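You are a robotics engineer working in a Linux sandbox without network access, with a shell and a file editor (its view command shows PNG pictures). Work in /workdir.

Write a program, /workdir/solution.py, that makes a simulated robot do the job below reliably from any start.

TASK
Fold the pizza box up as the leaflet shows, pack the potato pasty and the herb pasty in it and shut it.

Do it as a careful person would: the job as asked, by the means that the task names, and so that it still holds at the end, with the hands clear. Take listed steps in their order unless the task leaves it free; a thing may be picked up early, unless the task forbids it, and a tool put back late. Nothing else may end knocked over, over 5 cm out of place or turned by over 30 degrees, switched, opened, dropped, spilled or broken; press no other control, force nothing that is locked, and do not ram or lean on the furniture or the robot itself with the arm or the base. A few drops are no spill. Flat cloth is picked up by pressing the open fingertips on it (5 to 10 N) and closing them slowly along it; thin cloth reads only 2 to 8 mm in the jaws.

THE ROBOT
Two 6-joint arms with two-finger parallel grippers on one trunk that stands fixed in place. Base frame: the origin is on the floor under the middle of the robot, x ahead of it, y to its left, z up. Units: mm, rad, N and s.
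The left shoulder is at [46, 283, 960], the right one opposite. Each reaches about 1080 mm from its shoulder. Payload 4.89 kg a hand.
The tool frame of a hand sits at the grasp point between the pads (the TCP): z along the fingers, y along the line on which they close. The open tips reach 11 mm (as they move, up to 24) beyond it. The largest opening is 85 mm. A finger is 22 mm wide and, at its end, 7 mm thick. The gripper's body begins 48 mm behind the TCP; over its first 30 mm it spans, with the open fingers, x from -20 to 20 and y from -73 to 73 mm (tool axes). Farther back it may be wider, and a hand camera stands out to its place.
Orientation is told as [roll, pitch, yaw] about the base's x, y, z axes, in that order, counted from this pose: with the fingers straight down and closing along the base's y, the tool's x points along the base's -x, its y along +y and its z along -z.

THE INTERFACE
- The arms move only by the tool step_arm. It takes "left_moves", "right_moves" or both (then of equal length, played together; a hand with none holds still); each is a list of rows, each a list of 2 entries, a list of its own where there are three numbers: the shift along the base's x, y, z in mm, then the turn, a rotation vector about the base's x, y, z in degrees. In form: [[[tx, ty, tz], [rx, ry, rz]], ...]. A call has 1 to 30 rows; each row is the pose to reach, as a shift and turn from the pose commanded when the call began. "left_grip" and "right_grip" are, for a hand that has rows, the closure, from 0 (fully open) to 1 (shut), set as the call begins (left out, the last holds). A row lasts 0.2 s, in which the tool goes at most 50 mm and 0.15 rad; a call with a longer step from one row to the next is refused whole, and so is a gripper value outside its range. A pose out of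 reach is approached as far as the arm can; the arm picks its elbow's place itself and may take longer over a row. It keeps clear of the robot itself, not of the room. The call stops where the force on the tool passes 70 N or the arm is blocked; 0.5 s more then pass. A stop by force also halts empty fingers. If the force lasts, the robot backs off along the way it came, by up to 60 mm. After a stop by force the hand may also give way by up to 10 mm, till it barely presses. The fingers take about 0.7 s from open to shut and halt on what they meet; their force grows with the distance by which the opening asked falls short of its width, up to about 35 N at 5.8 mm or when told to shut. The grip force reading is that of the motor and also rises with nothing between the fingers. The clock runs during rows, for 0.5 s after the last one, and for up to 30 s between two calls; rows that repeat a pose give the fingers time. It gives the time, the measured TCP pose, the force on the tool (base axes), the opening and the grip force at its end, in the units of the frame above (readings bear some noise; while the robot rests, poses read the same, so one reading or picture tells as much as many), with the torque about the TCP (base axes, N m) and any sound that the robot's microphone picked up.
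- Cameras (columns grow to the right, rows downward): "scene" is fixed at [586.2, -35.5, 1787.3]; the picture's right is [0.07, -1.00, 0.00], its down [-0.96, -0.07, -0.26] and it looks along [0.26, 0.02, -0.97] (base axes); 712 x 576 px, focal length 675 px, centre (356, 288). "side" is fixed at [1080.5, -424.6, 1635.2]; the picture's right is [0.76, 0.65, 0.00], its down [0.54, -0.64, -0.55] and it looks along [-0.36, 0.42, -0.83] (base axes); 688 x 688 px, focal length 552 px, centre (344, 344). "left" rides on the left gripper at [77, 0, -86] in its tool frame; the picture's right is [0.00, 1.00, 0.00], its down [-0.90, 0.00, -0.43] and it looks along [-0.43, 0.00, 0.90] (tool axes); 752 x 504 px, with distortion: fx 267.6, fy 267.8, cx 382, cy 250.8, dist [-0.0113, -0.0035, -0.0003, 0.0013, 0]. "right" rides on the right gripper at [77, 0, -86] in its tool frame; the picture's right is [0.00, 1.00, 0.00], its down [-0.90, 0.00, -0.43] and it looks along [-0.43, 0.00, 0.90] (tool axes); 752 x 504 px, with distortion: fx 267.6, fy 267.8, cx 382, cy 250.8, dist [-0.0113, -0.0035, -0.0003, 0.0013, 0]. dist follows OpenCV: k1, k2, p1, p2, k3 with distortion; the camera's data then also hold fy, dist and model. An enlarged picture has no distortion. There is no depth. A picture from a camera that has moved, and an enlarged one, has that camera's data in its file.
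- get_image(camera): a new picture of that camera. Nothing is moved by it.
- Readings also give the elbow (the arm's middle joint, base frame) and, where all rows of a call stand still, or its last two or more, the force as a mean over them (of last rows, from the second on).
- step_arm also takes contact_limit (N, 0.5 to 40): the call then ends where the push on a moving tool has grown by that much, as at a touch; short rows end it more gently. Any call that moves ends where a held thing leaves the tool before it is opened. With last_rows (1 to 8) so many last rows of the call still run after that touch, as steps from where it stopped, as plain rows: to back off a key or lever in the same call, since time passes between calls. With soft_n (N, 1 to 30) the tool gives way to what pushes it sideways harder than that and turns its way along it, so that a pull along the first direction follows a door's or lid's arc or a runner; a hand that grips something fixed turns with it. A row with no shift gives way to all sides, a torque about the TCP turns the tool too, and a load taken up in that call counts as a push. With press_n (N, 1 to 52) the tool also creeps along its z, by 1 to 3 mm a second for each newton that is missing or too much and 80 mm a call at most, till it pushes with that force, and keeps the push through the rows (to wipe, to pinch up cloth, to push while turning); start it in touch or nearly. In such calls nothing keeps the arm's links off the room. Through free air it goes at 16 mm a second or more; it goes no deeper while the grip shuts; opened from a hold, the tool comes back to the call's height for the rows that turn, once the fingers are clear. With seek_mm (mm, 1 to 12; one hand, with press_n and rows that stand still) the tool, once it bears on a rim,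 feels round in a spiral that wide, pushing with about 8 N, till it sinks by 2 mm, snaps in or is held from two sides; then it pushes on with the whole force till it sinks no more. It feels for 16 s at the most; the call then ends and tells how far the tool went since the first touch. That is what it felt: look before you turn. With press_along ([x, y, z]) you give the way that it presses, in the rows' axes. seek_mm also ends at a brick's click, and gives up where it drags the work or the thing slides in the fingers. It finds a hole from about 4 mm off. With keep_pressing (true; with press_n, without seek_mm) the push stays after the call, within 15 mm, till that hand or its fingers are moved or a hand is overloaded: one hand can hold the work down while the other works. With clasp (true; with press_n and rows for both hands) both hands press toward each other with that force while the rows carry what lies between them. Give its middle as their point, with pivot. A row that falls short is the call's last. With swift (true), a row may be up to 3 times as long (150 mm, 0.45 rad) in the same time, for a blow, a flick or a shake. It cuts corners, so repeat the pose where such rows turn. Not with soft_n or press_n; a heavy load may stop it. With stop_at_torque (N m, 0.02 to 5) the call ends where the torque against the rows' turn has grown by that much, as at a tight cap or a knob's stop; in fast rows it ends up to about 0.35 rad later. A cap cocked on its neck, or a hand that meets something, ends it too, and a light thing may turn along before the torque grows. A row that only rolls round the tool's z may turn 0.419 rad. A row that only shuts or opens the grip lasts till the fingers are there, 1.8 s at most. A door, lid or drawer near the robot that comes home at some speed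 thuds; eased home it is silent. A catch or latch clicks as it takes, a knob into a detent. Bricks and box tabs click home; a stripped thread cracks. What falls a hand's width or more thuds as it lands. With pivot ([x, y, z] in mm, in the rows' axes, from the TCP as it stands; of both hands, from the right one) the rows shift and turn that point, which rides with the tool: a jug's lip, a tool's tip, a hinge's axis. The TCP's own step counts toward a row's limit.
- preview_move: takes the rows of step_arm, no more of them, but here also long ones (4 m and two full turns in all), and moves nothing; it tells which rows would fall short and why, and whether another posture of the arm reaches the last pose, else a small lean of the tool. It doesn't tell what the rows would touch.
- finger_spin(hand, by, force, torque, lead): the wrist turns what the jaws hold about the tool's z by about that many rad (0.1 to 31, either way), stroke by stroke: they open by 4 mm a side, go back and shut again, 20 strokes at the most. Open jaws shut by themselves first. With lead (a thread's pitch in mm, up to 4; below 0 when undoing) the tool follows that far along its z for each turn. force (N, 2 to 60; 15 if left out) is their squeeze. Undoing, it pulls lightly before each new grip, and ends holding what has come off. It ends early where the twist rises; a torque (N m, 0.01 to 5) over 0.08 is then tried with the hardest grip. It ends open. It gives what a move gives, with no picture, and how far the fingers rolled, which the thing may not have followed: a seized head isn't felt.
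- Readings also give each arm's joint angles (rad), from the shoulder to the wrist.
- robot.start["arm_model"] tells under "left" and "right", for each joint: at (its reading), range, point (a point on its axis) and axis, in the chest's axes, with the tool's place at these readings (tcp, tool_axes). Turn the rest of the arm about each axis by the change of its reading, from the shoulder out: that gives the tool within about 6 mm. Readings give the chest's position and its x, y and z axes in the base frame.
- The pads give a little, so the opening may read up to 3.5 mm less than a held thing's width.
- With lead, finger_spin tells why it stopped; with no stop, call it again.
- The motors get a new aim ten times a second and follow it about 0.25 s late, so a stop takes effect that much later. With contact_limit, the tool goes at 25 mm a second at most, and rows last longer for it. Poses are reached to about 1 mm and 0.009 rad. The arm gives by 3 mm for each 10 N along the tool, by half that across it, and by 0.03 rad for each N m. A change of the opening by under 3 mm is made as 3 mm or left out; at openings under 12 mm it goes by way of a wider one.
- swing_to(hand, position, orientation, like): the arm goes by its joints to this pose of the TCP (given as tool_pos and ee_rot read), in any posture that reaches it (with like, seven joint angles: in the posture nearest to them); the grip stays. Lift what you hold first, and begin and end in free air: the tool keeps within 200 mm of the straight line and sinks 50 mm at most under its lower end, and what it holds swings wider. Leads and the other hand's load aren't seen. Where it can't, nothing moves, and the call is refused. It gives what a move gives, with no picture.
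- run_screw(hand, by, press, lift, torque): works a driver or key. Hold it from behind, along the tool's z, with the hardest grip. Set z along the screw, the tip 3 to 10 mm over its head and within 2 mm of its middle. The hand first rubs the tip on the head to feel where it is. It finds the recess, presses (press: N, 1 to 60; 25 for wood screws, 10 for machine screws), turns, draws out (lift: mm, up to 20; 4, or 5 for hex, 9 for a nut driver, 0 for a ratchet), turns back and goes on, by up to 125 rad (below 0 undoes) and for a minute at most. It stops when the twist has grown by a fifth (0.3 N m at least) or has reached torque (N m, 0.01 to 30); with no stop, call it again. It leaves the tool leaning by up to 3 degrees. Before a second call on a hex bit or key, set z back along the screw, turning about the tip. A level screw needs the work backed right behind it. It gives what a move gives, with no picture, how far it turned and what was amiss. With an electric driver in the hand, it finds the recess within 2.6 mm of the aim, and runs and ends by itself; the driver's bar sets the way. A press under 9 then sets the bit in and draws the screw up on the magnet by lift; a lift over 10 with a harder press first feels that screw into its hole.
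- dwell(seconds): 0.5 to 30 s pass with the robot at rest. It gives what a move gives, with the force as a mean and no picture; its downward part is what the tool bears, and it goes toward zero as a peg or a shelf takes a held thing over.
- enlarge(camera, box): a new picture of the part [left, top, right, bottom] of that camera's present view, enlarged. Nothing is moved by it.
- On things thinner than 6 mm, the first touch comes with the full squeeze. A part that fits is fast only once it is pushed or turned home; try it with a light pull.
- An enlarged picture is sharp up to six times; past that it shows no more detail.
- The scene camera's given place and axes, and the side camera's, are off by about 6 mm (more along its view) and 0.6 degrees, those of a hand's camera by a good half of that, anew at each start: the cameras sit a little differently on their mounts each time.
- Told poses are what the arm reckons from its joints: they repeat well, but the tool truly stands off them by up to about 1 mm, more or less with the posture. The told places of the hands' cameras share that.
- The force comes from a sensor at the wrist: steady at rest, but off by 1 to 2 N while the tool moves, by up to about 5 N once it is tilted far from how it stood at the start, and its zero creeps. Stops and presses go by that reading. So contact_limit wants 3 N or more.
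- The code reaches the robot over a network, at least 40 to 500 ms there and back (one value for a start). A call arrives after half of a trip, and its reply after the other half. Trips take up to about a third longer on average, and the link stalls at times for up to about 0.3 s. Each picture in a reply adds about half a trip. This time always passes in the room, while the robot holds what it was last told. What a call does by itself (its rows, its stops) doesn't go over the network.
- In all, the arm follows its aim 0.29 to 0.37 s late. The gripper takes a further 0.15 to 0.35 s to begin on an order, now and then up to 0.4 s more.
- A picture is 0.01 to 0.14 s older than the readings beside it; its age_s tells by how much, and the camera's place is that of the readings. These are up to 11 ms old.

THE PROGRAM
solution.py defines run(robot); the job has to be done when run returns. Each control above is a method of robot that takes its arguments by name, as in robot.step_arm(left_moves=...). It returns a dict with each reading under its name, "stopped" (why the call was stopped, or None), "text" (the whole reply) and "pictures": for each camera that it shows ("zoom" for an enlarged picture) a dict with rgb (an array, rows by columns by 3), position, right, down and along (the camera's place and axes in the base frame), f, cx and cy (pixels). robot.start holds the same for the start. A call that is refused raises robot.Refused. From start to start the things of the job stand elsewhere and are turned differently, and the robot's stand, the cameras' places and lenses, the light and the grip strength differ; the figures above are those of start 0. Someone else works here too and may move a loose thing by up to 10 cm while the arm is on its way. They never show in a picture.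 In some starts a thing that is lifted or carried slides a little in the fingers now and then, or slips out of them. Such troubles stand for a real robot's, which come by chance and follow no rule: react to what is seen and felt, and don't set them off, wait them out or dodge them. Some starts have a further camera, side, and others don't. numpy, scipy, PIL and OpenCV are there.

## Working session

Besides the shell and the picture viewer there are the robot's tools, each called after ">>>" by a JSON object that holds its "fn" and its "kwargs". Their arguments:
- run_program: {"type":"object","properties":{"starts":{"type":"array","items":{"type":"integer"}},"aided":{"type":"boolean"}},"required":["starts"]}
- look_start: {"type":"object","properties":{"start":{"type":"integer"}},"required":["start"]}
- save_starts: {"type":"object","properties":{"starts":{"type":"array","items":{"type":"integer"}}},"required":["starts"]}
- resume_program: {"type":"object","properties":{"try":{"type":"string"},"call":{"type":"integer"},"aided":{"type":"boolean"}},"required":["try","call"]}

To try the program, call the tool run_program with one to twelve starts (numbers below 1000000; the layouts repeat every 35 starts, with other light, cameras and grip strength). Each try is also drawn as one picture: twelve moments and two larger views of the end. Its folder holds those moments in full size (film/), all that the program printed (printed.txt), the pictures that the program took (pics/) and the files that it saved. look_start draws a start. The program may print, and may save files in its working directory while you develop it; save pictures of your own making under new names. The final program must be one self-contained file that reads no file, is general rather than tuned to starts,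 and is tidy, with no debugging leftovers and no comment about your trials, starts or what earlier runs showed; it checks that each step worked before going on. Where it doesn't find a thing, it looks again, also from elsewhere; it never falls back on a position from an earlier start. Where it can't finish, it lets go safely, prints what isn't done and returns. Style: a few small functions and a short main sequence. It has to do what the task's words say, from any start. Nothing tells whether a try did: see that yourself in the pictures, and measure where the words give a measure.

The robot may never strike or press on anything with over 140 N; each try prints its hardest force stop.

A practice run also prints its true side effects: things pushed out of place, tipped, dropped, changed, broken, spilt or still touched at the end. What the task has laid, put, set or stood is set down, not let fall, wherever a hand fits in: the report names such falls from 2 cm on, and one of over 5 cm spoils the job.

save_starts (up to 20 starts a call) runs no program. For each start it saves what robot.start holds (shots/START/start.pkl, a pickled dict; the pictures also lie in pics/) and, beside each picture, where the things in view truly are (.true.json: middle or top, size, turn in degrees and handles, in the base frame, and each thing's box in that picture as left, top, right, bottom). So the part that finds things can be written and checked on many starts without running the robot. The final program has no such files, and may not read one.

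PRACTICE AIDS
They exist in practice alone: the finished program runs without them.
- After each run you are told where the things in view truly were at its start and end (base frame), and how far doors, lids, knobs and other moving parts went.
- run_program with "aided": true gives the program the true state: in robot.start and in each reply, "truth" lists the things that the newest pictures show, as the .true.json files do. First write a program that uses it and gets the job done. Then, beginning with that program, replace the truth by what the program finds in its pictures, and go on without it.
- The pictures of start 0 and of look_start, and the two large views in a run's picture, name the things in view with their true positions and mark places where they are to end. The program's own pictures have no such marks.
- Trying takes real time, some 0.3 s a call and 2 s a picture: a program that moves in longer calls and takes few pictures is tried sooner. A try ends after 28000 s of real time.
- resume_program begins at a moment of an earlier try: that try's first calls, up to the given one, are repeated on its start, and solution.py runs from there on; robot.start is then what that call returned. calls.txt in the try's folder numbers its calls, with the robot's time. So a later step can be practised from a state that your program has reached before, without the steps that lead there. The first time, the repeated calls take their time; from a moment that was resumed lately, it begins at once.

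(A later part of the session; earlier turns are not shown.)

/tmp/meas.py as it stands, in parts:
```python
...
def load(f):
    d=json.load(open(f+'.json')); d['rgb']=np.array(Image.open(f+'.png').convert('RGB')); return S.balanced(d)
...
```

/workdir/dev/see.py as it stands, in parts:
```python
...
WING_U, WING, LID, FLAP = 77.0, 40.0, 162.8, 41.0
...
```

```bash
cd /workdir; cat dev/see.py; cat dev/place.py; cat dev/mock.py
```

```text
# The blank, in its own frame: origin under the floor's middle, u across, v toward the lid (mm).
CARD = 3.0
SIDE_U, WALL, EAR_V, END_V = 81.4, 49.2, 83.1, 86.6
WING_U, WING, LID, FLAP = 77.0, 40.0, 162.8, 41.0
HALF_OUTLINE = [(0, -190.8), (28.5, -190.8), (31, -193.8), (61, -193.8), (63.5, -190.8), (75.5, -190.8),
                (79, -143), (85, -144.5), (118, -144.5), (128.7, -124), (128.7, -85), (130.6, -85),
                (130.6, 85), (128.7, 85), (128.7, 118), (118, 139), (84, 139), (84, 143), (92.7, 148),
                (102, 157.7), (110, 170), (118, 186.5), (118, 276), (78.5, 293), (78.5, 298.5),
                (72, 300), (60, 340), (0, 340)]
OUTLINE = np.array(HALF_OUTLINE + [(-u, v) for u, v in HALF_OUTLINE[-2:0:-1]], float)
TABLE_HEIGHT = 740.0
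TABLE_COLOUR = np.array([95.0, 125.0, 110.0])
MOUNT_DOUBT = np.array([3.5, 3.5, 3.5, 0.4, 0.4, 0.4])
MAP_STEP = 2.0
MAP_X, MAP_Y = np.arange(400, 1300, MAP_STEP), np.arange(-700, 800, MAP_STEP)


def warmth(colours):
    """Above 0 for card, wood and pastry, below 0 for the green table, about 0 for grey things."""
    return (colours[..., 0] - colours[..., 1]) / (colours[..., 0] + colours[..., 1] + 40.0)


def is_table(colours):
    return (warmth(colours) < -0.05) & (colours[..., 1] > 0.96 * colours[..., 2])


def balanced(picture):
    """The picture, smoothed and with its colour cast taken out by way of the table's colour."""
    image = cv2.GaussianBlur(np.asarray(picture["rgb"], np.float32), (0, 0), 0.7)
    table = image[(warmth(image) < -0.06) & (image[..., 1] > 0.93 * image[..., 2])]
    if len(table) > 2000:
        gains = TABLE_COLOUR / np.median(table, 0)
        image *= gains / gains[1]
    return {**picture, "rgb": image}


def camera_axes(picture):
    return np.array([picture["right"], picture["down"], picture["along"]], float).T


def remounted(picture, error):
    """The picture with its camera shifted (mm) and turned (degrees) along the camera's own axes."""
    axes = camera_axes(picture)
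    right, down, along = (axes @ turn(*error[3:])).T
    return {**picture, "position": picture["position"] + axes @ error[:3],
            "right": right, "down": down, "along": along}


def project(picture, points):
    x, y, depth = np.moveaxis((points - np.array(picture["position"])) @ camera_axes(picture), -1, 0)
    x, y = x / np.maximum(depth, 1.0), y / np.maximum(depth, 1.0)
    if picture.get("dist") is not None:
        k1, k2, p1, p2, k3 = picture["dist"]
        r2 = np.minimum(x * x + y * y, 4.0)
        gain = 1 + k1 * r2 + k2 * r2 ** 2 + k3 * r2 ** 3
        x, y = (x * gain + 2 * p1 * x * y + p2 * (r2 + 2 * x * x),
                y * gain + p1 * (r2 + 2 * y * y) + 2 * p2 * x * y)
    return picture["cx"] + picture["f"] * x - 0.5, picture["cy"] + picture.get("fy", picture["f"]) * y - 0.5


def colours_at(picture, points):
    """The picture's colours at a 2-D array of points in space; black outside the picture."""
    columns, rows = project(picture, points)
    return cv2.remap(picture["rgb"], columns.astype(np.float32), rows.astype(np.float32), cv2.INTER_LINEAR)


def top_view(picture, height):
    return colours_at(picture, np.stack(np.broadcast_arrays(MAP_X[:, None], MAP_Y, height), -1))


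def outline_samples(outline, spacing=5.0):
    """Points along an outline that runs anticlockwise, with their outward normals."""
    points, normals = [], []
    for a, b in zip(outline, np.roll(outline, -1, 0)):
        length = np.linalg.norm(b - a)
        for along in np.arange(3.0, length - 2.0, spacing):
            points.append([*(a + (b - a) * along / length), 0.0])
            normals.append([(b - a)[1] / length, (a - b)[0] / length, 0.0])
    return np.array(points), np.array(normals)


def search_blank(picture):
    """Rough pose of the flat blank: card inside its outline and table around it."""
    view = top_view(picture, TABLE_HEIGHT)[::2, ::2]
    table, card = (np.pad(m.astype(np.float32), 100) for m in (is_table(view), warmth(view) > 0.05))
    best = (-np.inf, None)
    for yaw in range(-180, 180, 4):
        inside = np.zeros((201, 201), np.float32)
        corners = OUTLINE @ turn(z=yaw)[:2, :2].T / (2 * MAP_STEP) + 100
        cv2.fillPoly(inside, [np.round(corners[:, ::-1]).astype(np.int32)], 1)
        rim = cv2.dilate(inside, np.ones((9, 9))) - inside
        score = (cv2.matchTemplate(table, rim / rim.sum() - 3 * inside / inside.sum(), cv2.TM_CCORR)
                 + cv2.matchTemplate(card, 0.5 * inside / inside.sum(), cv2.TM_CCORR))
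        row, column = np.unravel_index(score.argmax(), score.shape)
        if score[row, column] > best[0]:
            best = score[row, column], Frame((MAP_X[2 * row], MAP_Y[2 * column], TABLE_HEIGHT), yaw)
    return best[1]


def edge_equations(picture, frame, outline, thickness, reach):
    """How far the card's edges lie off the outline, and how pose and camera errors would explain it."""
    points, normals = outline_samples(outline)
    spots, ways = frame.point(points), normals @ frame.axes.T
    spots[:, 2] += thickness * (np.sum(ways * (picture["position"] - spots), 1) < 0)
    colours = colours_at(picture, spots[:, None] + np.linspace(-reach, reach, 49)[:, None] * ways[:, None])
    red = colours[..., 0] - colours[..., 1]
    halfway = (red[:, :4].mean(1) + red[:, -4:].mean(1)) / 2
    offsets = ((red > halfway[:, None]).mean(1) * 2 - 1) * reach
    usable = (warmth(colours[:, :4]).min(1) > 0.04) & is_table(colours[:, -4:]).all(1)
    rays, axes = spots - picture["position"], camera_axes(picture)
    across = ways - UP * (np.sum(ways * rays, 1) / rays[:, 2])[:, None]
    terms = np.c_[ways[:, :2], np.radians(np.cross(spots - frame.origin, ways)[:, 2]),
                  -across @ axes, -np.radians(np.cross(rays, across) @ axes)]
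    return np.c_[terms, offsets][usable]


def fit_outline(pictures, frame, outline=OUTLINE, thickness=CARD, doubt=MOUNT_DOUBT):
    """Refine a pose and the camera's mount on the card's edges; also returns the length that agrees."""
    error = np.zeros(6)
    for reach in (18.0, 10.0, 6.0, 5.0):
        rows = np.vstack([edge_equations(remounted(picture, error), frame, outline, thickness, reach)
                          for picture in pictures])
        step, weights = np.zeros(9), np.ones(len(rows))
        prior = np.diag(np.r_[0.02, 0.02, 0.05, 1.5 / doubt])
        for _ in range(8):
            system = np.vstack([rows * weights[:, None], np.c_[prior, -prior @ np.r_[0, 0, 0, error]]])
            step = np.linalg.lstsq(system[:, :9], system[:, 9], rcond=None)[0]
            misses = rows[:, :9] @ step - rows[:, 9]
            weights = 1 / np.hypot(1, misses * 6 / reach)
        frame, error = Frame(frame.origin + [*step[:2], 0], frame.yaw + step[2]), error + step[3:]
    return frame, error, 5.0 * np.sum(np.abs(misses) < 2.0) / len(pictures)


def table_edge(picture):
    """x of the table's near edge, or None."""
    view = top_view(picture, TABLE_HEIGHT)
    table = ndimage.binary_opening(is_table(view), iterations=3)
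    first = table.argmax(0)
    starts = MAP_X[first[(first > 4) & (view[first - 4, np.arange(len(first))].sum(1) > 0)]]
    agreed = starts[np.sum(np.abs(starts[:, None] - starts) <= MAP_STEP, 1) > 40]
    return np.mean(agreed[agreed < agreed.min() + 12]) - MAP_STEP / 2 if len(agreed) else None


# The blank is folded with its near side over the table's edge, where a finger gets under it.
WORK_Y, FROM_EDGE, SLIP = 170.0, 52.0, 5.0
LOOKOUTS = ((WORK_Y, 240), (WORK_Y - 70, 330), (WORK_Y + 70, 330))


def reaching(hand, point, spin=0.0):
    """Attitude with the wrist leant toward the shoulder as far as it takes to reach the point."""
    start = hand.cell.robot.start
    shoulder = np.add(start["chest position"], start["arm_model"][hand.name]["point"][0])
    away = (point - shoulder)[:2]
    lean = np.degrees(np.arcsin(np.clip((np.linalg.norm(away) - 830) / 300, 0, 0.75)))
    return attitude(*(-lean * away / np.linalg.norm(away)), spin)


def park(cell):
    """Both hands up and aside, out of the cameras' way."""
    cell.frame = Frame()
    cell.travel({hand: [((hand.aim[0][0], hand.aim[0][1], 1000), hand.aim[1]), ((500, y, 1020), attitude())]
                 for hand, y in ((cell.left, 450), (cell.right, -350))})


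def view_from(hand, x, y, height, spin=0.0):
    """A picture from the hand's camera, with the hand at a place over the table."""
    place = np.array([x, y, TABLE_HEIGHT + height])
    hand.cell.frame = Frame()
    hand.travel((place, attitude()), *[(place, attitude(spin=spin))] * 2, opening=0)
    return hand.picture()


def survey(cell):
    """Calibrate the left hand's camera on the blank, seen from three sides, and find the table's edge."""
    rough = table_edge(cell.picture("scene")) or table_edge(cell.left.picture())
    if rough is None:
        raise Trouble("the table was not found")
    for y, height in LOOKOUTS:
        pictures = [view_from(cell.left, rough + 100, y, height, spin) for spin in (90, -90, 0)]
        blank, error, length = fit_outline(pictures, search_blank(pictures[-1]))
        edge = table_edge(remounted(pictures[-1], error))
        dbg_blank(cell, blank, error, length, edge)
        if length > 600 and edge is not None and abs(edge - rough) < 40:
            cell.left.mount_error, cell.edge = error, edge
            return blank
    raise Trouble("the flat box was not found")


def find_blank(cell):
    for y, height in LOOKOUTS:
        picture = view_from(cell.left, cell.edge + 100, y, height)
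        blank, _, length = fit_outline([picture], search_blank(picture), doubt=MOUNT_DOUBT / 20)
        dbg_blank(cell, blank, _, length, None)
        if length > 450:
            return blank
    raise Trouble("the flat box was not found")


def drag(cell, start, goal):
    """Slide the blank along the table under two fingertips."""
    on_lid = next((v for v in (230, 200, 170) if start.point((30, v, 0))[0] > cell.edge + 30), 140)
    spots = {cell.left: (30, on_lid, CARD), cell.right: (0, -60, CARD)}
    stages = [Frame(start.origin + share * (goal.origin - start.origin), start.yaw + share * (goal.yaw - start.yaw))
              for share in np.linspace(0, 1, 5)]
    paths = {}
    for hand, spot in spots.items():
        rot = min((reaching(hand, frame.point(spot)) for frame in (start, goal)), key=lambda r: -r[2, 2])
        points = [frame.point(spot) for frame in stages]
        way = points[-1] - points[-2]
        points[-1] = points[-1] + SLIP * way / max(np.linalg.norm(way), 2.0)
        paths[hand] = [tip_at(point + 3 * UP, rot, -UP) for point in points]
    press = {"press_n": 18, "press_along": [0, 0, -1]}
    cell.travel({hand: [shifted(path[0], 70 * UP)] for hand, path in paths.items()}, opening=0)
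    cell.move({hand: path[:1] for hand, path in paths.items()}, step=25)
    cell.move({hand: path[:1] * 7 for hand, path in paths.items()}, **press)
    cell.move({hand: path[1:] for hand, path in paths.items()}, step=20, **press)
    dbg('dragged', cell.left, cell.right.force, pic=False)
    cell.move({hand: [shifted(path[-1], 90 * UP), shifted(path[-1], [0, aside, 160])]
               for (hand, path), aside in zip(paths.items(), (0, -200))})
    cell.left.sync()
    cell.right.sync()


def place_blank(cell):
    """Bring the blank to the table's edge, square to it and between the arms."""
    park(cell)
    blank, ends = survey(cell), [(0, -190, 0), (0, 280, 0)]
    goal = Frame((cell.edge + FROM_EDGE, WORK_Y, TABLE_HEIGHT))
    for _ in range(6):
        drag(cell, blank, goal)
        blank = find_blank(cell)
        if np.all(np.abs(blank.point(ends) - goal.point(ends))[:, :2] < [6, 20]):
            cell.frame = blank
            return
    raise Trouble("the flat box would not slide to the table's edge")


"""kinematic mock: python3 dev/mock.py x0 y0 [x0 y0 ...]; calls solution.mock_run(robot, frame)"""
import sys,pickle,numpy as np,traceback,importlib.util
from scipy.spatial.transform import Rotation as Rot
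from scipy.spatial import cKDTree
import os; DEPTH=int(os.environ.get('D',2))
R0=np.diag([-1.,1,-1]); ST=pickle.load(open('/workdir/shots/0/start.pkl','rb'))
def rod(a,t):
    K=np.array([[0,-a[2],a[1]],[a[2],0,-a[0]],[-a[1],a[0],0]]); return np.eye(3)+np.sin(t)*K+(1-np.cos(t))*K@K
class Arm:
    def __init__(s,h):
        m=ST['arm_model'][h]; k=[0,1,3,4,5,6]
        s.q0=np.array(m['at'])[k]; s.P=np.array(m['point'])[k]+[0,0,960]; s.A=np.array(m['axis'])[k]; s.A/=np.linalg.norm(s.A,axis=1)[:,None]
        s.rng=np.array(m['range'])[k]; s.t=np.array(m['tcp'])+[0,0,960]; s.R=Rot.from_matrix(np.array(m['tool_axes']).T).as_matrix(); s.q=s.q0.copy(); s.w=85.
        s.p,s.Q,_,_=s.fk(s.q)
    def fk(s,q):
        R=np.eye(3); t=np.zeros(3); P=[];A=[]
        for i in range(6):
            P.append(R@s.P[i]+t); A.append(R@s.A[i]); r=rod(s.A[i],q[i]-s.q0[i]); t=t+R@(s.P[i]-r@s.P[i]); R=R@r
        return R@s.t+t,R@s.R,np.array(P),np.array(A)
    def ik(s,p,Q):
        q=s.q.copy()
        for _ in range(40):
            t,R,P,A=s.fk(q); e=np.r_[(p-t)/300,Rot.from_matrix(Q@R.T).as_rotvec()]
            if np.abs(e).max()<1e-4: break
            J=np.vstack([np.cross(A,t-P).T/300,A.T]); d=np.linalg.solve(J.T@J+1e-4*np.eye(6),J.T@e); q=np.clip(q+d*min(1,.3/np.abs(d).max()),s.rng[:,0],s.rng[:,1])
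        s.q=q; s.p,s.Q=p,Q; return np.abs(e).max()*300
    def spheres(s):
        t,R,P,A=s.fk(s.q); h=s.w/2; d=24.2-57+np.sqrt(57.2**2-(h-5.5)**2); L=[]
        for g in(1,-1):
            for x in(-7,0,7):
                for z in(4,12): L.append((x,g*(h+3.7),d-z,4))
                for z in(24,34): L.append((x,g*(h+7),d-z,7))
            for k in(0,.5,1):
                for x in(-8,8): L.append((x,g*((h+24)*(1-k)+(55+h/6)*k),(d-52)*(1-k)+(-66-h/2)*k,9))
        L+=[(0,0,-68,20),(0,0,-105,38),(0,0,-140,40),(0,0,-180,42),(0,0,-215,45),(0,0,-255,48),(80,10,-97,20),(80,-10,-97,20),(55,0,-110,14)]
        L=np.array(L,float); S=[np.c_[L[:,:3]@R.T+t,L[:,3]]]
        w2=P[4]; w1=P[3]; ax=A[3]*np.sign(A[3]@(w1-w2))
        for a,b,r in((P[5],w2,45),(w2-A[4]*45,w2+A[4]*45,45),(w2,w1+ax*15,45),(w1,P[2]+ax*((w1-P[2])@ax),42)):
            S.append(np.array([[*(a+(b-a)*k),r] for k in np.linspace(0,1,int(np.linalg.norm(b-a)/25)+2)]))
        return np.vstack(S)
class Robot:
    class Refused(Exception): pass
    def __init__(s): s.a={h:Arm(h) for h in('left','right')}; s.t=0; s.log={}; s.start=s.reply()
    def reply(s,stopped=None):
        r={'t':s.t,'stopped':stopped,'text':'','pictures':{},'arm_model':ST['arm_model'],'chest position':[0,0,960.],'chest axes':np.eye(3).tolist()}
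        for h,a in s.a.items():
            r.update({h+'_tool_pos':a.p,h+'_ee_rot':Rot.from_matrix(a.Q@R0.T).as_euler('xyz'),h+"_wrist_force":np.random.randn(3)*30,h+'_gripper_width':a.w,h+'_grasp_force':0,h+'_joint angles':np.insert(a.q,2,0)})
        return r
    def dwell(s,seconds): s.t+=seconds; return s.reply()
    def get_image(s,camera): return s.reply()
    def step_arm(s,**k):
        st=[f for f in traceback.extract_stack() if f.filename.endswith('solution.py')]
        st=[f for f in st if f.name not in('move','travel','shift','feel','rise','pin','<module>')][:DEPTH]
        key=' '.join(str(f.lineno) for f in st)+' '+(st[-1].line or '')[:50]
        g=s.log.setdefault(key,dict(err=0,elbow=9,lim=9,gap=999,low=999,w2=9,t=0)); t0=s.t; stop=None
        hs=[h for h in s.a if h+'_moves' in k]; base={h:(s.a[h].p,s.a[h].Q) for h in hs}; n=len(k[hs[0]+'_moves']); assert n<=30
        if 'contact_limit' in k: n=max(1,n//2); stop='stopped'
        for i in range(n):
            for h in hs:
                a=s.a[h]
                if h+'_grip' in k: a.w=85*(1-k[h+'_grip'])
                d,r=k[h+'_moves'][i]; p=base[h][0]+d; Q=Rot.from_rotvec(r,degrees=True).as_matrix()@base[h][1]; f=3 if k.get('swift') else 1
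                assert np.linalg.norm(p-a.p)<=50*f and Rot.from_matrix(Q@a.Q.T).magnitude()<=.15*f
                g['err']=max(g['err'],a.ik(p,Q),100*(a.q[2]>2.74)*a.q[2]); g['elbow']=min(g['elbow'],a.q[2]); g['w2']=min(g['w2'],abs(np.sin(a.q[4])))
                g['lim']=min(g['lim'],np.minimum(a.q-a.rng[:,0],a.rng[:,1]-a.q)[[0,1,3,4,5]].min())
            A,B=s.a['left'].spheres(),s.a['right'].spheres()
            g['gap']=min(g['gap'],(np.linalg.norm(A[:,None,:3]-B[None,:,:3],axis=2)-A[:,None,3]-B[None,:,3]).min())
            for h in hs: S=(A if h=='left' else B)[24+12:]; g['low']=min(g['low'],(S[:,2]-S[:,3]).min()-740)
            s.t+=.2
        s.t+=.8; g['t']+=s.t-t0; return s.reply(stop)
if __name__=='__main__':
    sp=importlib.util.spec_from_file_location('solution','/workdir/solution.py'); S=importlib.util.module_from_spec(sp); sp.loader.exec_module(S)
    S.dbg=lambda *a,**k:None; S.check=lambda *a,**k:None
    v=list(map(float,sys.argv[1:])); logs=[]
    for x,y in zip(v[::2],v[1::2]):
        r=Robot(); S.true_frame=lambda c:S.Frame([x,y,740],0); S.mock_run(r); logs.append(r.log)
    for k in logs[0]:
        print(f"{k[:60]:60}",' | '.join((f"ERR{g['err']:.0f} " if g['err']>.5 else '')+f"el{g['elbow']:.2f} lim{g['lim']:.1f} s{g['w2']:.1f} gap{g['gap']:.0f} low{g['low']:.0f}" for g in (l[k] for l in logs)),f"{logs[0][k]['t']:.0f}s")
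```

```bash
cd /workdir; cat runs/029_start0/printed.txt | cut -c1-220; ls runs/029_start0 runs/029_start0/pics runs/029_start0/film; sed -n 140,156p runs/029_start0/calls.txt | cut -c1-150; nproc
```

```text
  230s EXTRA ["stopped in row 5 (left hand)=the force on the tool changed by as much as was asked; the commanded pose now lies on the row's line, as far along as the tool got"] []
  235s EXTRA ['heard=click, click'] ['heard: click, click']
235s eased: e=[ 0.5 -0.1 -0.5] F=[0.5 0.6 0.6] w=16.4 box [1 0 2] 1 Ls=90 Rs=90 Lfe=90 Rfe=90 Lbe=92 Rbe=90 F=90 T=95 I=85 [-13.4   2.4  49.3]
240s front done: e=[0.7 0.2 0.2] F=[0.  0.8 0. ] w=50.4 box [1 0 2] 1 Ls=90 Rs=90 Rfe=90 Lbe=92 Rbe=90 F=90 T=95 I=85
  248s EXTRA ["stopped in row 6 (right hand)=the force on the tool changed by as much as was asked; the commanded pose now lies on the row's line, as far along as the tool got"] []
263s back lifted: e=[-1.9  0.4 -0.6] F=[-3.1  0.5 -1. ] w=0.0 box [2 1 1] 0 Ls=90 Rs=90 Rfe=90 Lbe=92 Rbe=90 F=89 T=93 I=86 B=88 lid=5 Lw=4
266s back let go: e=[-0.2 -0.2  0.1] F=[ 0.6 -1.   1.5] w=0.0 box [3 1 1] 0 Ls=90 Rs=90 Rfe=90 Lbe=92 Rbe=90 F=89 T=93 I=86 B=37 Lw=2
273s pinched: e=[-1.1  0.9  1.1] F=[-6.   1.7  5.3] w=0.0 box [3 1 1] 0 Ls=90 Rs=90 Lbe=92 Rbe=90 F=89 T=93 I=86 B=6 lid=52 Lw=6
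277s turned: e=[-0.2 -0.3  0. ] F=[-1.2 -1.   0.7] w=0.0 box [3 1 1] 0 Ls=90 Rs=90 Lfe=90 Lbe=92 Rbe=90 F=89 T=93 I=86 B=15 lid=20 Lw=1
282s let go: e=[-0.1 -0.3  0.5] F=[-1.1 -1.8  0.8] w=50.4 box [3 1 1] 0 Ls=90 Rs=90 Lbe=92 Rbe=90 F=89 T=93 I=86 B=15 lid=20 Lw=1
290s pinched: e=[0.1 0.  0.2] F=[-1.3 -1.7  0.7] w=0.0 box [3 1 1] 0 Ls=90 Rs=90 Lfe=90 Rfe=90 Lbe=92 Rbe=90 F=89 T=93 I=86 B=15
294s turned: e=[-0.4 -0.2  0.7] F=[-0.4 -1.2  1.2] w=0.0 box [3 1 1] 0 Ls=90 Rs=90 Rfe=90 Lbe=92 Rbe=90 F=89 T=93 I=86 B=15 lid=20
299s let go: e=[-0.7 -0.4  0.7] F=[-1.1 -1.6  0.4] w=50.4 box [3 1 1] 0 Ls=90 Rs=90 Lfe=90 Rfe=90 Lbe=92 Rbe=90 F=89 T=93 I=86 B=15
304s pinched: e=[-0.3 -0.   0.2] F=[-1.3 -1.5  1.2] w=0.0 box [3 1 1] 0 Ls=90 Rs=90 Lfe=90 Lbe=92 Rbe=90 F=89 T=93 I=86 B=15 lid=20 Lw=1
308s turned: e=[-0.4 -0.3  0.1] F=[0.4 0.3 0.8] w=0.0 box [3 1 1] 0 Ls=90 Rs=90 Lbe=92 Rbe=90 F=89 T=93 B=10 lid=17 Lw=1
313s let go: e=[-0.5  0.5 -0. ] F=[0.3 0.2 0.4] w=50.0 box [3 1 1] 0 Ls=90 Rs=90 Lfe=90 Lbe=92 Rbe=90 F=89 T=93 I=86 B=10 lid=17 Lw=1
318s lid down: e=[ 0.2 -0.4  0.2] F=[ 0.1 -1.6  2.2] w=0.0 box [3 1 1] 0 Ls=90 Rs=90 Lbe=92 Rbe=90 F=89 T=93 lid=9 Lw=1
326s ironed: e=[0.3 0.5 0.5] F=[ 0.5 -0.9  1.4] w=0.0 box [3 1 1] 0 Ls=90 Rs=90 Lbe=92 Rbe=90 F=89 T=93 lid=8 Lw=1
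330s wing done: e=[ 0.1 -0.5 -0.2] F=[ 0.2 -1.1  0.9] w=0.0 box [3 1 1] 0 Ls=90 Rs=90 Rfe=90 Lbe=92 Rbe=90 F=89 T=93 I=86 lid=12 Lw=1
334s lid down: e=[-0.4  0.   0.5] F=[-0.7  0.   0.3] w=0.0 box [3 1 1] 0 Ls=90 Rs=90 Lbe=92 Rbe=90 F=89 T=93 lid=12 Lw=1
342s ironed: e=[0.2 0.2 0.4] F=[-1.   0.1  0.1] w=0.0 box [5 1 1] -2 Ls=90 Rs=90 Lbe=92 Rbe=90 F=89 T=93 lid=8
346s wing done: e=[-0.4 -0.5  0.2] F=[-0.7  0.7 -0.4] w=0.0 box [5 1 1] -1 Ls=90 Rs=90 Lbe=92 Rbe=90 F=89 T=93 I=86 lid=12
["right joints allow a turn about the tool's z of"] , 0.014]
right_wrist_force: [0.9, 0.4, -0.1]
right_wrist_torque: [-0.1, 0.12, 0.05]
right_gripper_width: 0.0
right_grasp_force: 24.9
right_joint angles: [0.571, 0.855, 0.0, 1.196, 2.236, 1.279, 0.583]
right_elbow: [326.0, -241.0, 1238.9]
right joints allow a turn about the tool's z of: [2.443, -3.491]
chest position: [0.2, 0.3, 960.0]
chest axes: [[1.0, 0.0, 0.0], [0.0, 1.0, 0.0], [0.0, 0.0, 1.0]]
EXC Trouble('a hand could not get to its place') ['main:808', 'go:801', 'fold_lid:713', 'rise:194', 'shift:173', 'move:167', 'move:114']
runs/029_start0:
calls.txt
film
film.png
pics
printed.txt
solution.py

runs/029_start0/film:
00_227s.png
01_240s.png
02_253s.png
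03_253s.png
04_267s.png
05_282s.png
06_298s.png
07_315s.png
08_332s.png
09_332s.png
10_349s.png
11_351s.png

runs/029_start0/pics:
167_right.json
167_right.png
172_right.json
172_right.png
184_side.json
184_side.png
187_side.json
187_side.png
193_left.json
193_left.png
195_left.json
195_left.png
200_left.json
200_left.png
205_left.json
205_left.png
207_left.json
207_left.png
212_left.json
212_left.png
216_left.json
216_left.png
218_left.json
218_left.png
222_left.json
222_left.png
226_left.json
226_left.png
229_left.json
229_left.png
231_left.json
231_left.png
235_left.json
235_left.png
238_left.json
238_left.png
240_left.json
240_left.png
140 244.4 s step_arm
141 245.7 s step_arm
142 247.6 s step_arm
143 249.5 s step_arm
144 250.8 s step_arm
145 252.9 s step_arm
146 254.1 s step_arm
147 258.0 s step_arm
148 262.6 s dwell
149 262.8 s get_image
150 264.6 s step_arm
151 265.5 s step_arm
152 265.6 s get_image
153 267.5 s step_arm
154 269.2 s step_arm
155 270.6 s step_arm
156 272.9 s step_arm
2
```

```bash
cd /workdir; ls; ls start0/pics; python3 - <<'E'
import json
t=json.load(open('shots/0/pics/000_scene.true.json'))
for x in (t if isinstance(t,list) else t.get('things',t)): print(x)
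E
```

```text
dev
dev_old1
geo.py
mk.sh
mont.py
outl.py
pics
runs
shots
solution.py
start0
tc.py
top.py
tv.py
000_left.json
000_left.png
000_right.json
000_right.png
000_scene.json
000_scene.png
000_side.json
000_side.png
{'name': 'pizza box', 'centre': [786.0, 38.0, 741.0], 'size': [163.0, 173.0, 3.0], 'yaw': 4.0, 'tilt': 0, 'foot_top_z': [740.0, 743.0], 'box': [268, 278, 381, 381]}
{'name': 'potato pasty', 'centre': [869.0, -239.0, 763.0], 'size': [109.0, 52.0, 22.0], 'yaw': -105.0, 'tilt': 0, 'foot_top_z': [752.0, 773.0], 'box': [471, 268, 539, 309]}
{'name': 'pizza box inside', 'top': [786.0, 40.0, 743.0], 'size': [136.0, 136.0], 'yaw': 4.0}
{'name': 'herb pasty', 'centre': [963.0, -274.0, 763.0], 'size': [109.0, 52.0, 22.0], 'yaw': -114.0, 'tilt': 0, 'foot_top_z': [752.0, 773.0], 'box': [496, 212, 561, 256]}
{'name': 'pizza box left lid wing', 'centre': [673.0, 251.0, 741.0], 'handles': [[659.0, 261.0, 741.0]], 'moves': 'turns', 'axis': [-0.08, 1.0, 0.0], 'pivot': [693.0, 249.0, 741.0], 'now': 0.0, 'shut_open': [90.0, 0.0], 'box': [135, 377, 232, 404]}
{'name': 'pizza box left back ear', 'centre': [672.0, 140.0, 741.0], 'handles': [[680.0, 162.0, 741.0]], 'moves': 'turns', 'axis': [1.0, 0.08, 0.0], 'pivot': [673.0, 113.0, 741.0], 'now': 0.0, 'shut_open': [90.0, 0.0], 'box': [232, 382, 270, 411]}
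{'name': 'pizza box lid', 'centre': [769.0, 255.0, 741.0], 'moves': 'turns', 'axis': [1.0, 0.08, 0.0], 'pivot': [776.0, 173.0, 741.0], 'now': 0.0, 'shut_open': [90.0, 0.0], 'box': [130, 280, 241, 378]}
{'name': 'pizza box back wall', 'centre': [778.0, 149.0, 741.0], 'moves': 'turns', 'axis': [1.0, 0.08, 0.0], 'pivot': [779.0, 124.0, 741.0], 'now': -0.0, 'shut_open': [90.0, 0.0], 'box': [236, 278, 272, 381]}
{'name': 'pizza box left side', 'centre': [680.0, 30.0, 741.0], 'moves': 'turns', 'axis': [-0.08, 1.0, 0.0], 'pivot': [705.0, 32.0, 741.0], 'now': 0.0, 'shut_open': [90.0, 0.0], 'box': [269, 380, 379, 413]}
{'name': 'pizza box lid flap', 'centre': [762.0, 356.0, 741.0], 'handles': [[761.0, 369.0, 741.0]], 'moves': 'turns', 'axis': [1.0, 0.08, 0.0], 'pivot': [763.0, 336.0, 741.0], 'now': 0.0, 'shut_open': [90.0, 0.0], 'box': [105, 284, 139, 374]}
{'name': 'pizza box left front ear', 'centre': [689.0, -82.0, 741.0], 'handles': [[701.0, -104.0, 741.0]], 'moves': 'turns', 'axis': [-1.0, -0.08, 0.0], 'pivot': [686.0, -53.0, 741.0], 'now': -0.0, 'shut_open': [90.0, 0.0], 'box': [378, 383, 418, 412]}
{'name': 'pizza box inner wall', 'centre': [799.0, -128.0, 741.0], 'handles': [[800.0, -144.0, 741.0]], 'moves': 'turns', 'axis': [-1.0, -0.08, 0.0], 'pivot': [797.0, -104.0, 741.0], 'now': 0.0, 'shut_open': [90.0, 0.0], 'box': [415, 280, 449, 379]}
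{'name': 'pizza box right lid wing', 'centre': [865.0, 265.0, 741.0], 'handles': [[878.0, 278.0, 741.0]], 'moves': 'turns', 'axis': [0.08, -1.0, 0.0], 'pivot': [846.0, 261.0, 741.0], 'now': 0.0, 'shut_open': [90.0, 0.0], 'box': [143, 256, 237, 281]}
```

View /workdir/runs/029_start0/film.png

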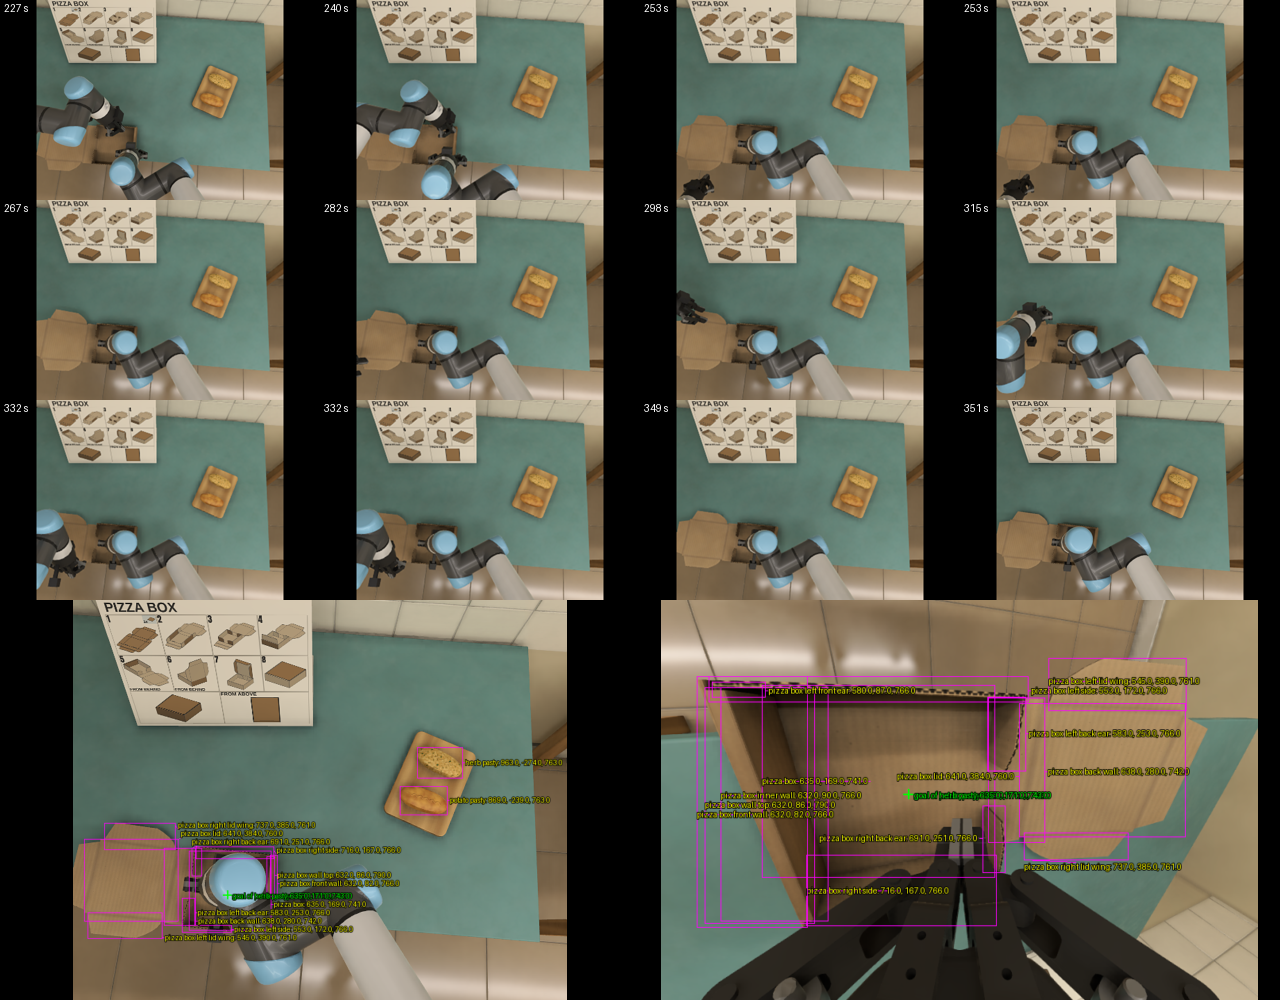

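```bash
cd /workdir; ls pics; python3 -c "
import json
t=json.load(open('shots/0/pics/000_side.true.json'))
for x in t: print({k:v for k,v in x.items() if k in ('name','centre','handles','shut_open','size','top')})
"
```

```text
all.png
m.pngTraceback (most recent call last):
  File "<string>", line 4, in <module>
    for x in t: print({k:v for k,v in x.items() if k in ('name','centre','handles','shut_open','size','top')})
                                      ^^^^^^^
AttributeError: 'str' object has no attribute 'items'
```

```bash
cd /workdir; python3 -c "
from PIL import Image
im=Image.open('shots/0/pics/000_scene.png'); print(im.size)
im.crop((80,0,360,190)).resize((1400,950),Image.LANCZOS).save('pics/m.png')
"; ls runs | head -40; ls runs/001_start0/pics | head; python3 -c "
import json
t=json.load(open('/workdir/shots/0/pics/000_side.true.json'))
print(t.keys() if isinstance(t,dict) else type(t))
"
```

```text
(712, 576)
002_start0
003_start0
004_start0
005_start0
006_start0
007_start0
008_start0
009_start0
010_start0
011_start0
012_start0
013_start0
014_start0
015_start0
016_start0
017_start0
018_start0
019_start0
020_start0
021_start0
022_start0
023_start0
024_start0
025_start0
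026_start0
027_start0
028_start0
029_start0
dict_keys(['time_s', 'things'])ls: cannot access 'runs/001_start0/pics': No such file or directory
```

View /workdir/pics/m.png

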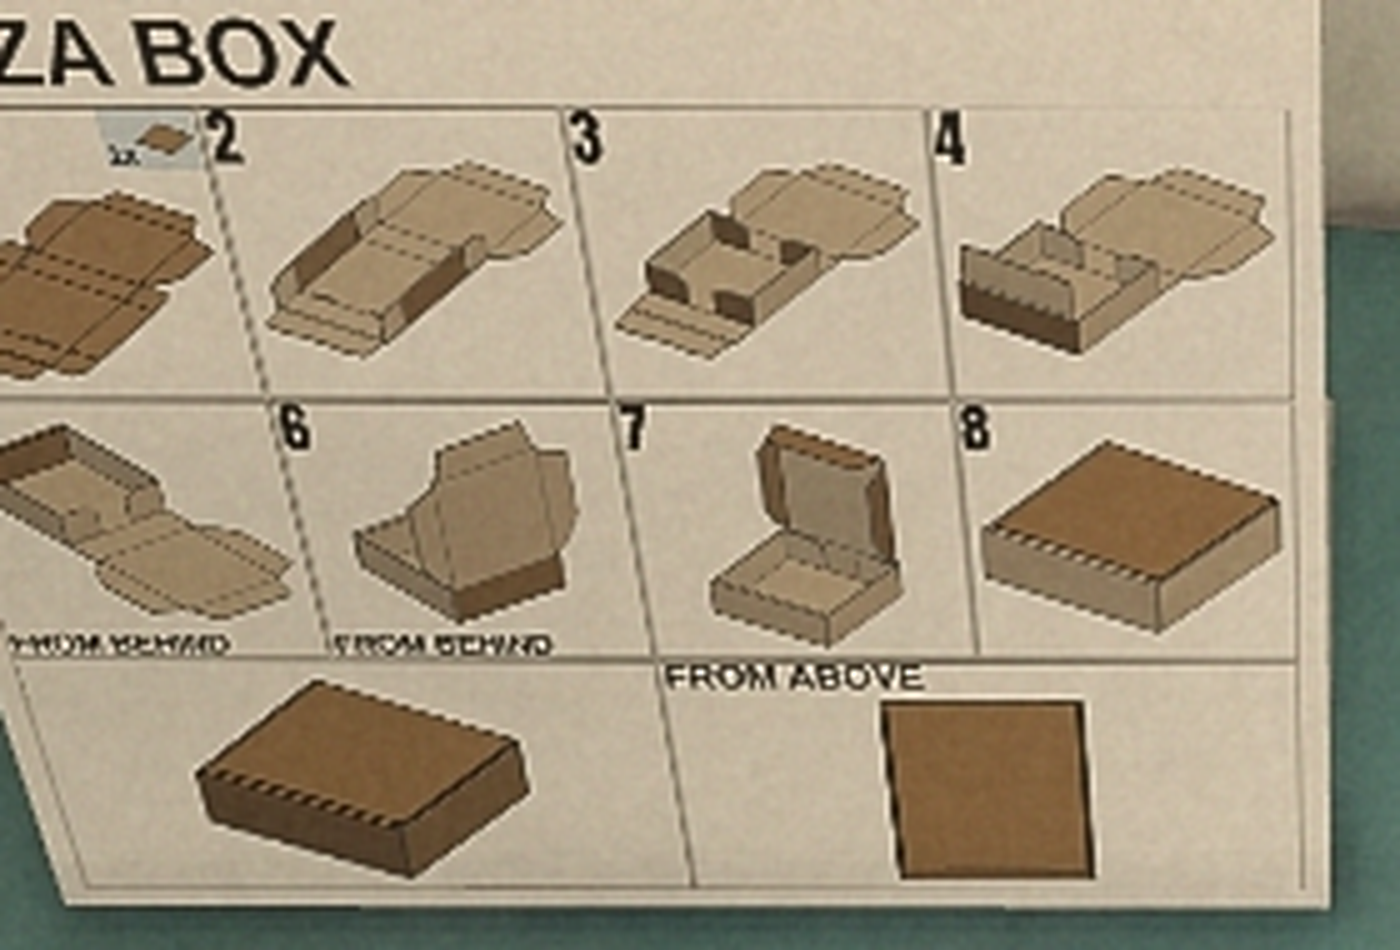

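```bash
cd /workdir
cut -c1-200 runs/017_start0/printed.txt | head -40; grep -h -A1 squeezed runs/01[0-6]_start0/printed.txt | cut -c1-200
```

```text
11s blank [784.9  38.4 740. ] 4.5 mount [2.7 0.8 3.2 0.3 0.1 0. ] len 986.6666666666666 edge 579.6 true ([786.0, 38.0, 741.0], 4.0)
22s dragged: e=[ 2.8 -1.7 -4.2] F=[ 3.7 -5.3 15.8] w=0.0   [ 3.7 -5.3 19.3]
26s blank [651.  160.1 740. ] 2.2 mount [ 0.   0.1 -0.2 -0.   0.   0. ] len 820.0 edge None true ([652.0, 160.0, 742.0], 2.0)
36s dragged: e=[ 3.7 -1.8 -4.1] F=[ 5.9 -5.5 18. ] w=0.0   [ 5.7 -3.5 15.9]
40s blank [633.6 170.5 740. ] 0.9 mount [ 0.   0.1 -0.2 -0.   0.   0. ] len 795.0 edge None true ([634.0, 171.0, 742.0], 1.0)
64s side done: e=[-0.4  0.5  0.5] F=[-0.  -0.6  0.1] w=0.0 box [1 0 1] 0 Ls=78 Lfe=-1 Lbe=-1
75s squeezed: e=[4.4 1.  1.6] F=[12.   0.  -0.2] w=0.0   [ 1.5  0.  -1. ]
78s prised: e=[ 0.1  0.5 -0.7] F=[ 0.2 -0.1 -0.6] w=0.0 box [1 0 1] 0 Ls=78 Rs=3 Lfe=-1 Lbe=-1 False
88s squeezed: e=[4.4 0.2 2. ] F=[12.1  0.2  0.1] w=0.0   [ 1.6  0.  -1. ]
91s prised: e=[2.4 0.6 0.8] F=[8.9 0.7 0.5] w=0.0 box [1 0 1] 1 Ls=78 Rs=37 Lfe=-1 Lbe=-1 True
105s side done: e=[-0.4  0.3 -0.1] F=[-0.2 -0.1 -0.6] w=0.0 box [1 1 1] 1 Ls=78 Rs=79 Lfe=-1 Lbe=-1
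115s ear held: e=[-0.9 -0.1 -0.2] F=[-0.3  0.2  0.2] w=0.0 box [1 1 1] 1 Ls=78 Rs=75 Lfe=-1 Lbe=-1 Rbe=156
117s ear done: e=[-1.   0.2 -0. ] F=[-0.2  0.  -0.3] w=0.0 box [1 1 1] 1 Ls=78 Rs=75 Lfe=-1 Lbe=-1 Rbe=90
128s ear held: e=[-0.2 -0.1  0.2] F=[ 0.9 -0.   0.2] w=0.0 box [1 1 1] 1 Ls=73 Rs=75 Lfe=-1 Lbe=161 Rbe=90
130s ear done: e=[-0.9 -0.1 -0.2] F=[ 0.5 -0.  -0.4] w=0.0 box [1 1 1] 1 Ls=73 Rs=75 Lfe=-1 Lbe=94 Rbe=90
153s ear held: e=[ 0.3 -0.3 -0.9] F=[-0.5  0.   0.7] w=0.0 box [0 0 1] 0 Ls=73 Rs=75 Lfe=-1 Rfe=158 Lbe=94 Rbe=90
155s ear done: e=[ 0.1 -0.4 -0.5] F=[0.5 0.3 0.3] w=0.0 box [0 0 1] 0 Ls=73 Rs=75 Lfe=-1 Rfe=92 Lbe=94 Rbe=90
165s ear held: e=[ 0.1 -0.3 -0.3] F=[0.9 0.2 1. ] w=0.0 box [0 0 1] 0 Ls=73 Rs=75 Lfe=158 Rfe=92 Lbe=94 Rbe=90
168s ear done: e=[-0.2  0.3 -0.4] F=[ 1.1 -0.3 -0.1] w=0.0 box [0 0 1] 0 Ls=73 Rs=75 Lfe=92 Rfe=92 Lbe=94 Rbe=90
168s walls: e=[-0.2  0.3 -0.4] F=[ 1.1 -0.3 -0.1] w=0.0 box [0 0 1] 0 Ls=73 Rs=75 Lfe=92 Rfe=92 Lbe=94 Rbe=90 [633.6 170.5 740. ] 0.8719304577967188 579.5707317073171
176s front lifted: e=[ 0.2 -0.4 -0.7] F=[ 0.4 -0.  -0.3] w=0.0 box [0 0 1] 0 Ls=73 Rs=75 Lfe=92 Rfe=92 Lbe=94 Rbe=90 F=86 T=6 I=5
179s front let go: e=[-0.2  0.1 -0.6] F=[-0.6  2.1 -0.7] w=0.0 box [0 0 1] 0 Ls=73 Rs=75 Lfe=92 Rfe=92 Lbe=94 Rbe=90 F=41 T=1 I=1
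184s front up: e=[-0.5 -0.3 -0.4] F=[ 1.  -0.4 -1. ] w=37.6 box [1 0 1] 0 Ls=73 Rs=75 Lfe=92 Rfe=92 Lbe=94 Rbe=90 F=91 T=3 I=2
186s roll 25: e=[ 0.3 -0.8 -0.4] F=[ 0.9 -1.1 -0.1] w=38.4 box [1 0 1] 0 Ls=73 Rs=75 Lfe=105 Rfe=107 Lbe=94 Rbe=90 F=94 T=5 I=4 0.1
187s roll 50: e=[ 0.1 -0.7  1.2] F=[ 2.9 -2.1  3.6] w=38.9 box [1 0 1] 0 Ls=71 Rs=74 Lfe=129 Rfe=136 Lbe=94 Rbe=90 F=100 T=11 I=8 0.2
189s roll 75: e=[ 0.3 -1.   2.6] F=[ 1.  -2.5  4.9] w=38.4 box [1 0 1] 0 Ls=69 Rs=70 Lfe=144 Rfe=150 Lbe=94 Rbe=90 F=104 T=26 I=11 0.7
190s roll 100: e=[-0.  -0.2  2.8] F=[ 1.2 -1.7  6.1] w=43.7 box [1 0 1] 0 Ls=67 Rs=67 Lfe=149 Rfe=150 Lbe=94 Rbe=90 F=106 T=54 I=10 1.4
192s roll 130: e=[0.3 0.4 4. ] F=[0.9 2.4 7.2] w=37.2 box [1 0 1] 0 Ls=66 Rs=66 Lfe=170 Rfe=170 Lbe=94 Rbe=90 F=107 T=100 I=8 2.3
194s roll 155: e=[0.2 3.8 9.3] F=[-0.6  7.  18.7] w=26.5 box [1 0 1] 0 Ls=65 Rs=65 Lfe=172 Rfe=172 Lbe=94 Rbe=90 F=106 T=124 I=3 6.8
196s roll 170: e=[ 0.3  3.2 13.1] F=[-4.   4.2 25.9] w=17.2 box [1 0 1] 0 Ls=65 Rs=65 Lfe=169 Rfe=169 Lbe=94 Rbe=90 F=95 T=140 8.5
198s clamped: e=[ 0.8  3.6 17.6] F=[-3.2  1.4 34.3] w=16.4 box [1 0 1] 0 Ls=65 Rs=65 Lfe=167 Rfe=167 Lbe=94 Rbe=90 F=91 T=154 I=-12 34.7
202s front done: e=[0. 0. 0.] F=[-0.4 -1.1  0.6] w=24.8 box [1 0 1] 0 Ls=65 Rs=65 Lfe=100 Rfe=101 Lbe=94 Rbe=90 F=61 T=87 I=1
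202s end: e=[0. 0. 0.] F=[-0.4 -1.1  0.6] w=24.8 box [1 0 1] 0 Ls=65 Rs=65 Lfe=100 Rfe=100 Lbe=94 Rbe=90 F=61 T=87 I=1
46s squeezed: e=[4.1 0.3 2. ] F=[14.5 -2.6  0.1] w=0.0   [-0.8  0.  -1. ]
49s prised: e=[3.3 0.2 1.6] F=[11.9 -2.1  1.4] w=0.0 box [-1  0  1] -2 Ls=78 Rs=34 Lfe=-1 Lbe=-1 True
--
134s squeezed: e=[ 0.1 -2.7  1.1] F=[ -2.  -11.1   5.1] w=0.0   [0.  2.4 0.1]
138s prised: e=[ 0.1 -1.  -0.5] F=[ 0.1 -1.   0.1] w=0.0 box [-2 -1  1] -3 Ls=73 Rs=72 Lfe=88 Rfe=90 Lbe=89 Rbe=90 False
147s squeezed: e=[ 0.  -3.3  0.8] F=[ -3.2 -11.5   5. ] w=0.0   [0.  2.6 0.2]
150s prised: e=[-0.5  0.1 -0. ] F=[ 0.1 -0.7  0.5] w=0.0 box [-1 -1  1] -3 Ls=73 Rs=72 Lfe=88 Rfe=90 Lbe=89 Rbe=90 False
159s squeezed: e=[ 0.3 -3.4  1.1] F=[ -2.4 -11.2   4.6] w=0.0   [ 0.   2.8 -0.1]
163s prised: e=[-0.1 -0.2 -0.1] F=[ 0.4 -1.4  0.3] w=0.0 box [-1 -1  1] -3 Ls=73 Rs=72 Lfe=88 Rfe=90 Lbe=89 Rbe=90 False
172s squeezed: e=[ 0.3 -3.2  1.1] F=[ -2.5 -10.6   4.9] w=0.0   [-0.   2.7 -0. ]
175s prised: e=[ 0.2  0.5 -0.3] F=[ 0.8 -0.9  0.4] w=0.0 box [-1 -1  1] -3 Ls=73 Rs=72 Lfe=88 Rfe=90 Lbe=89 Rbe=90 False
--
133s squeezed: e=[ 0.5 -3.7  1.1] F=[ -0.2 -12.8   5.2] w=0.0   [0.  1.7 0.1]
137s prised: e=[-0.1  0.1 -0. ] F=[-0.3 -0.8  0.5] w=0.0 box [0 0 1] -3 Ls=73 Rs=72 Lfe=88 Rfe=90 Lbe=89 Rbe=90 F=2 T=-1 I=-1 False
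145s squeezed: e=[ 0.4 -3.7  1. ] F=[ -2.1 -11.6   4.3] w=0.0   [-0.   1.9  0.3]
149s prised: e=[ 0.2 -0.3  0.1] F=[ 1.3 -3.8  1.8] w=0.0 box [0 0 1] -3 Ls=73 Rs=72 Lfe=88 Rfe=90 Lbe=89 Rbe=90 F=46 T=11 I=10 True
```

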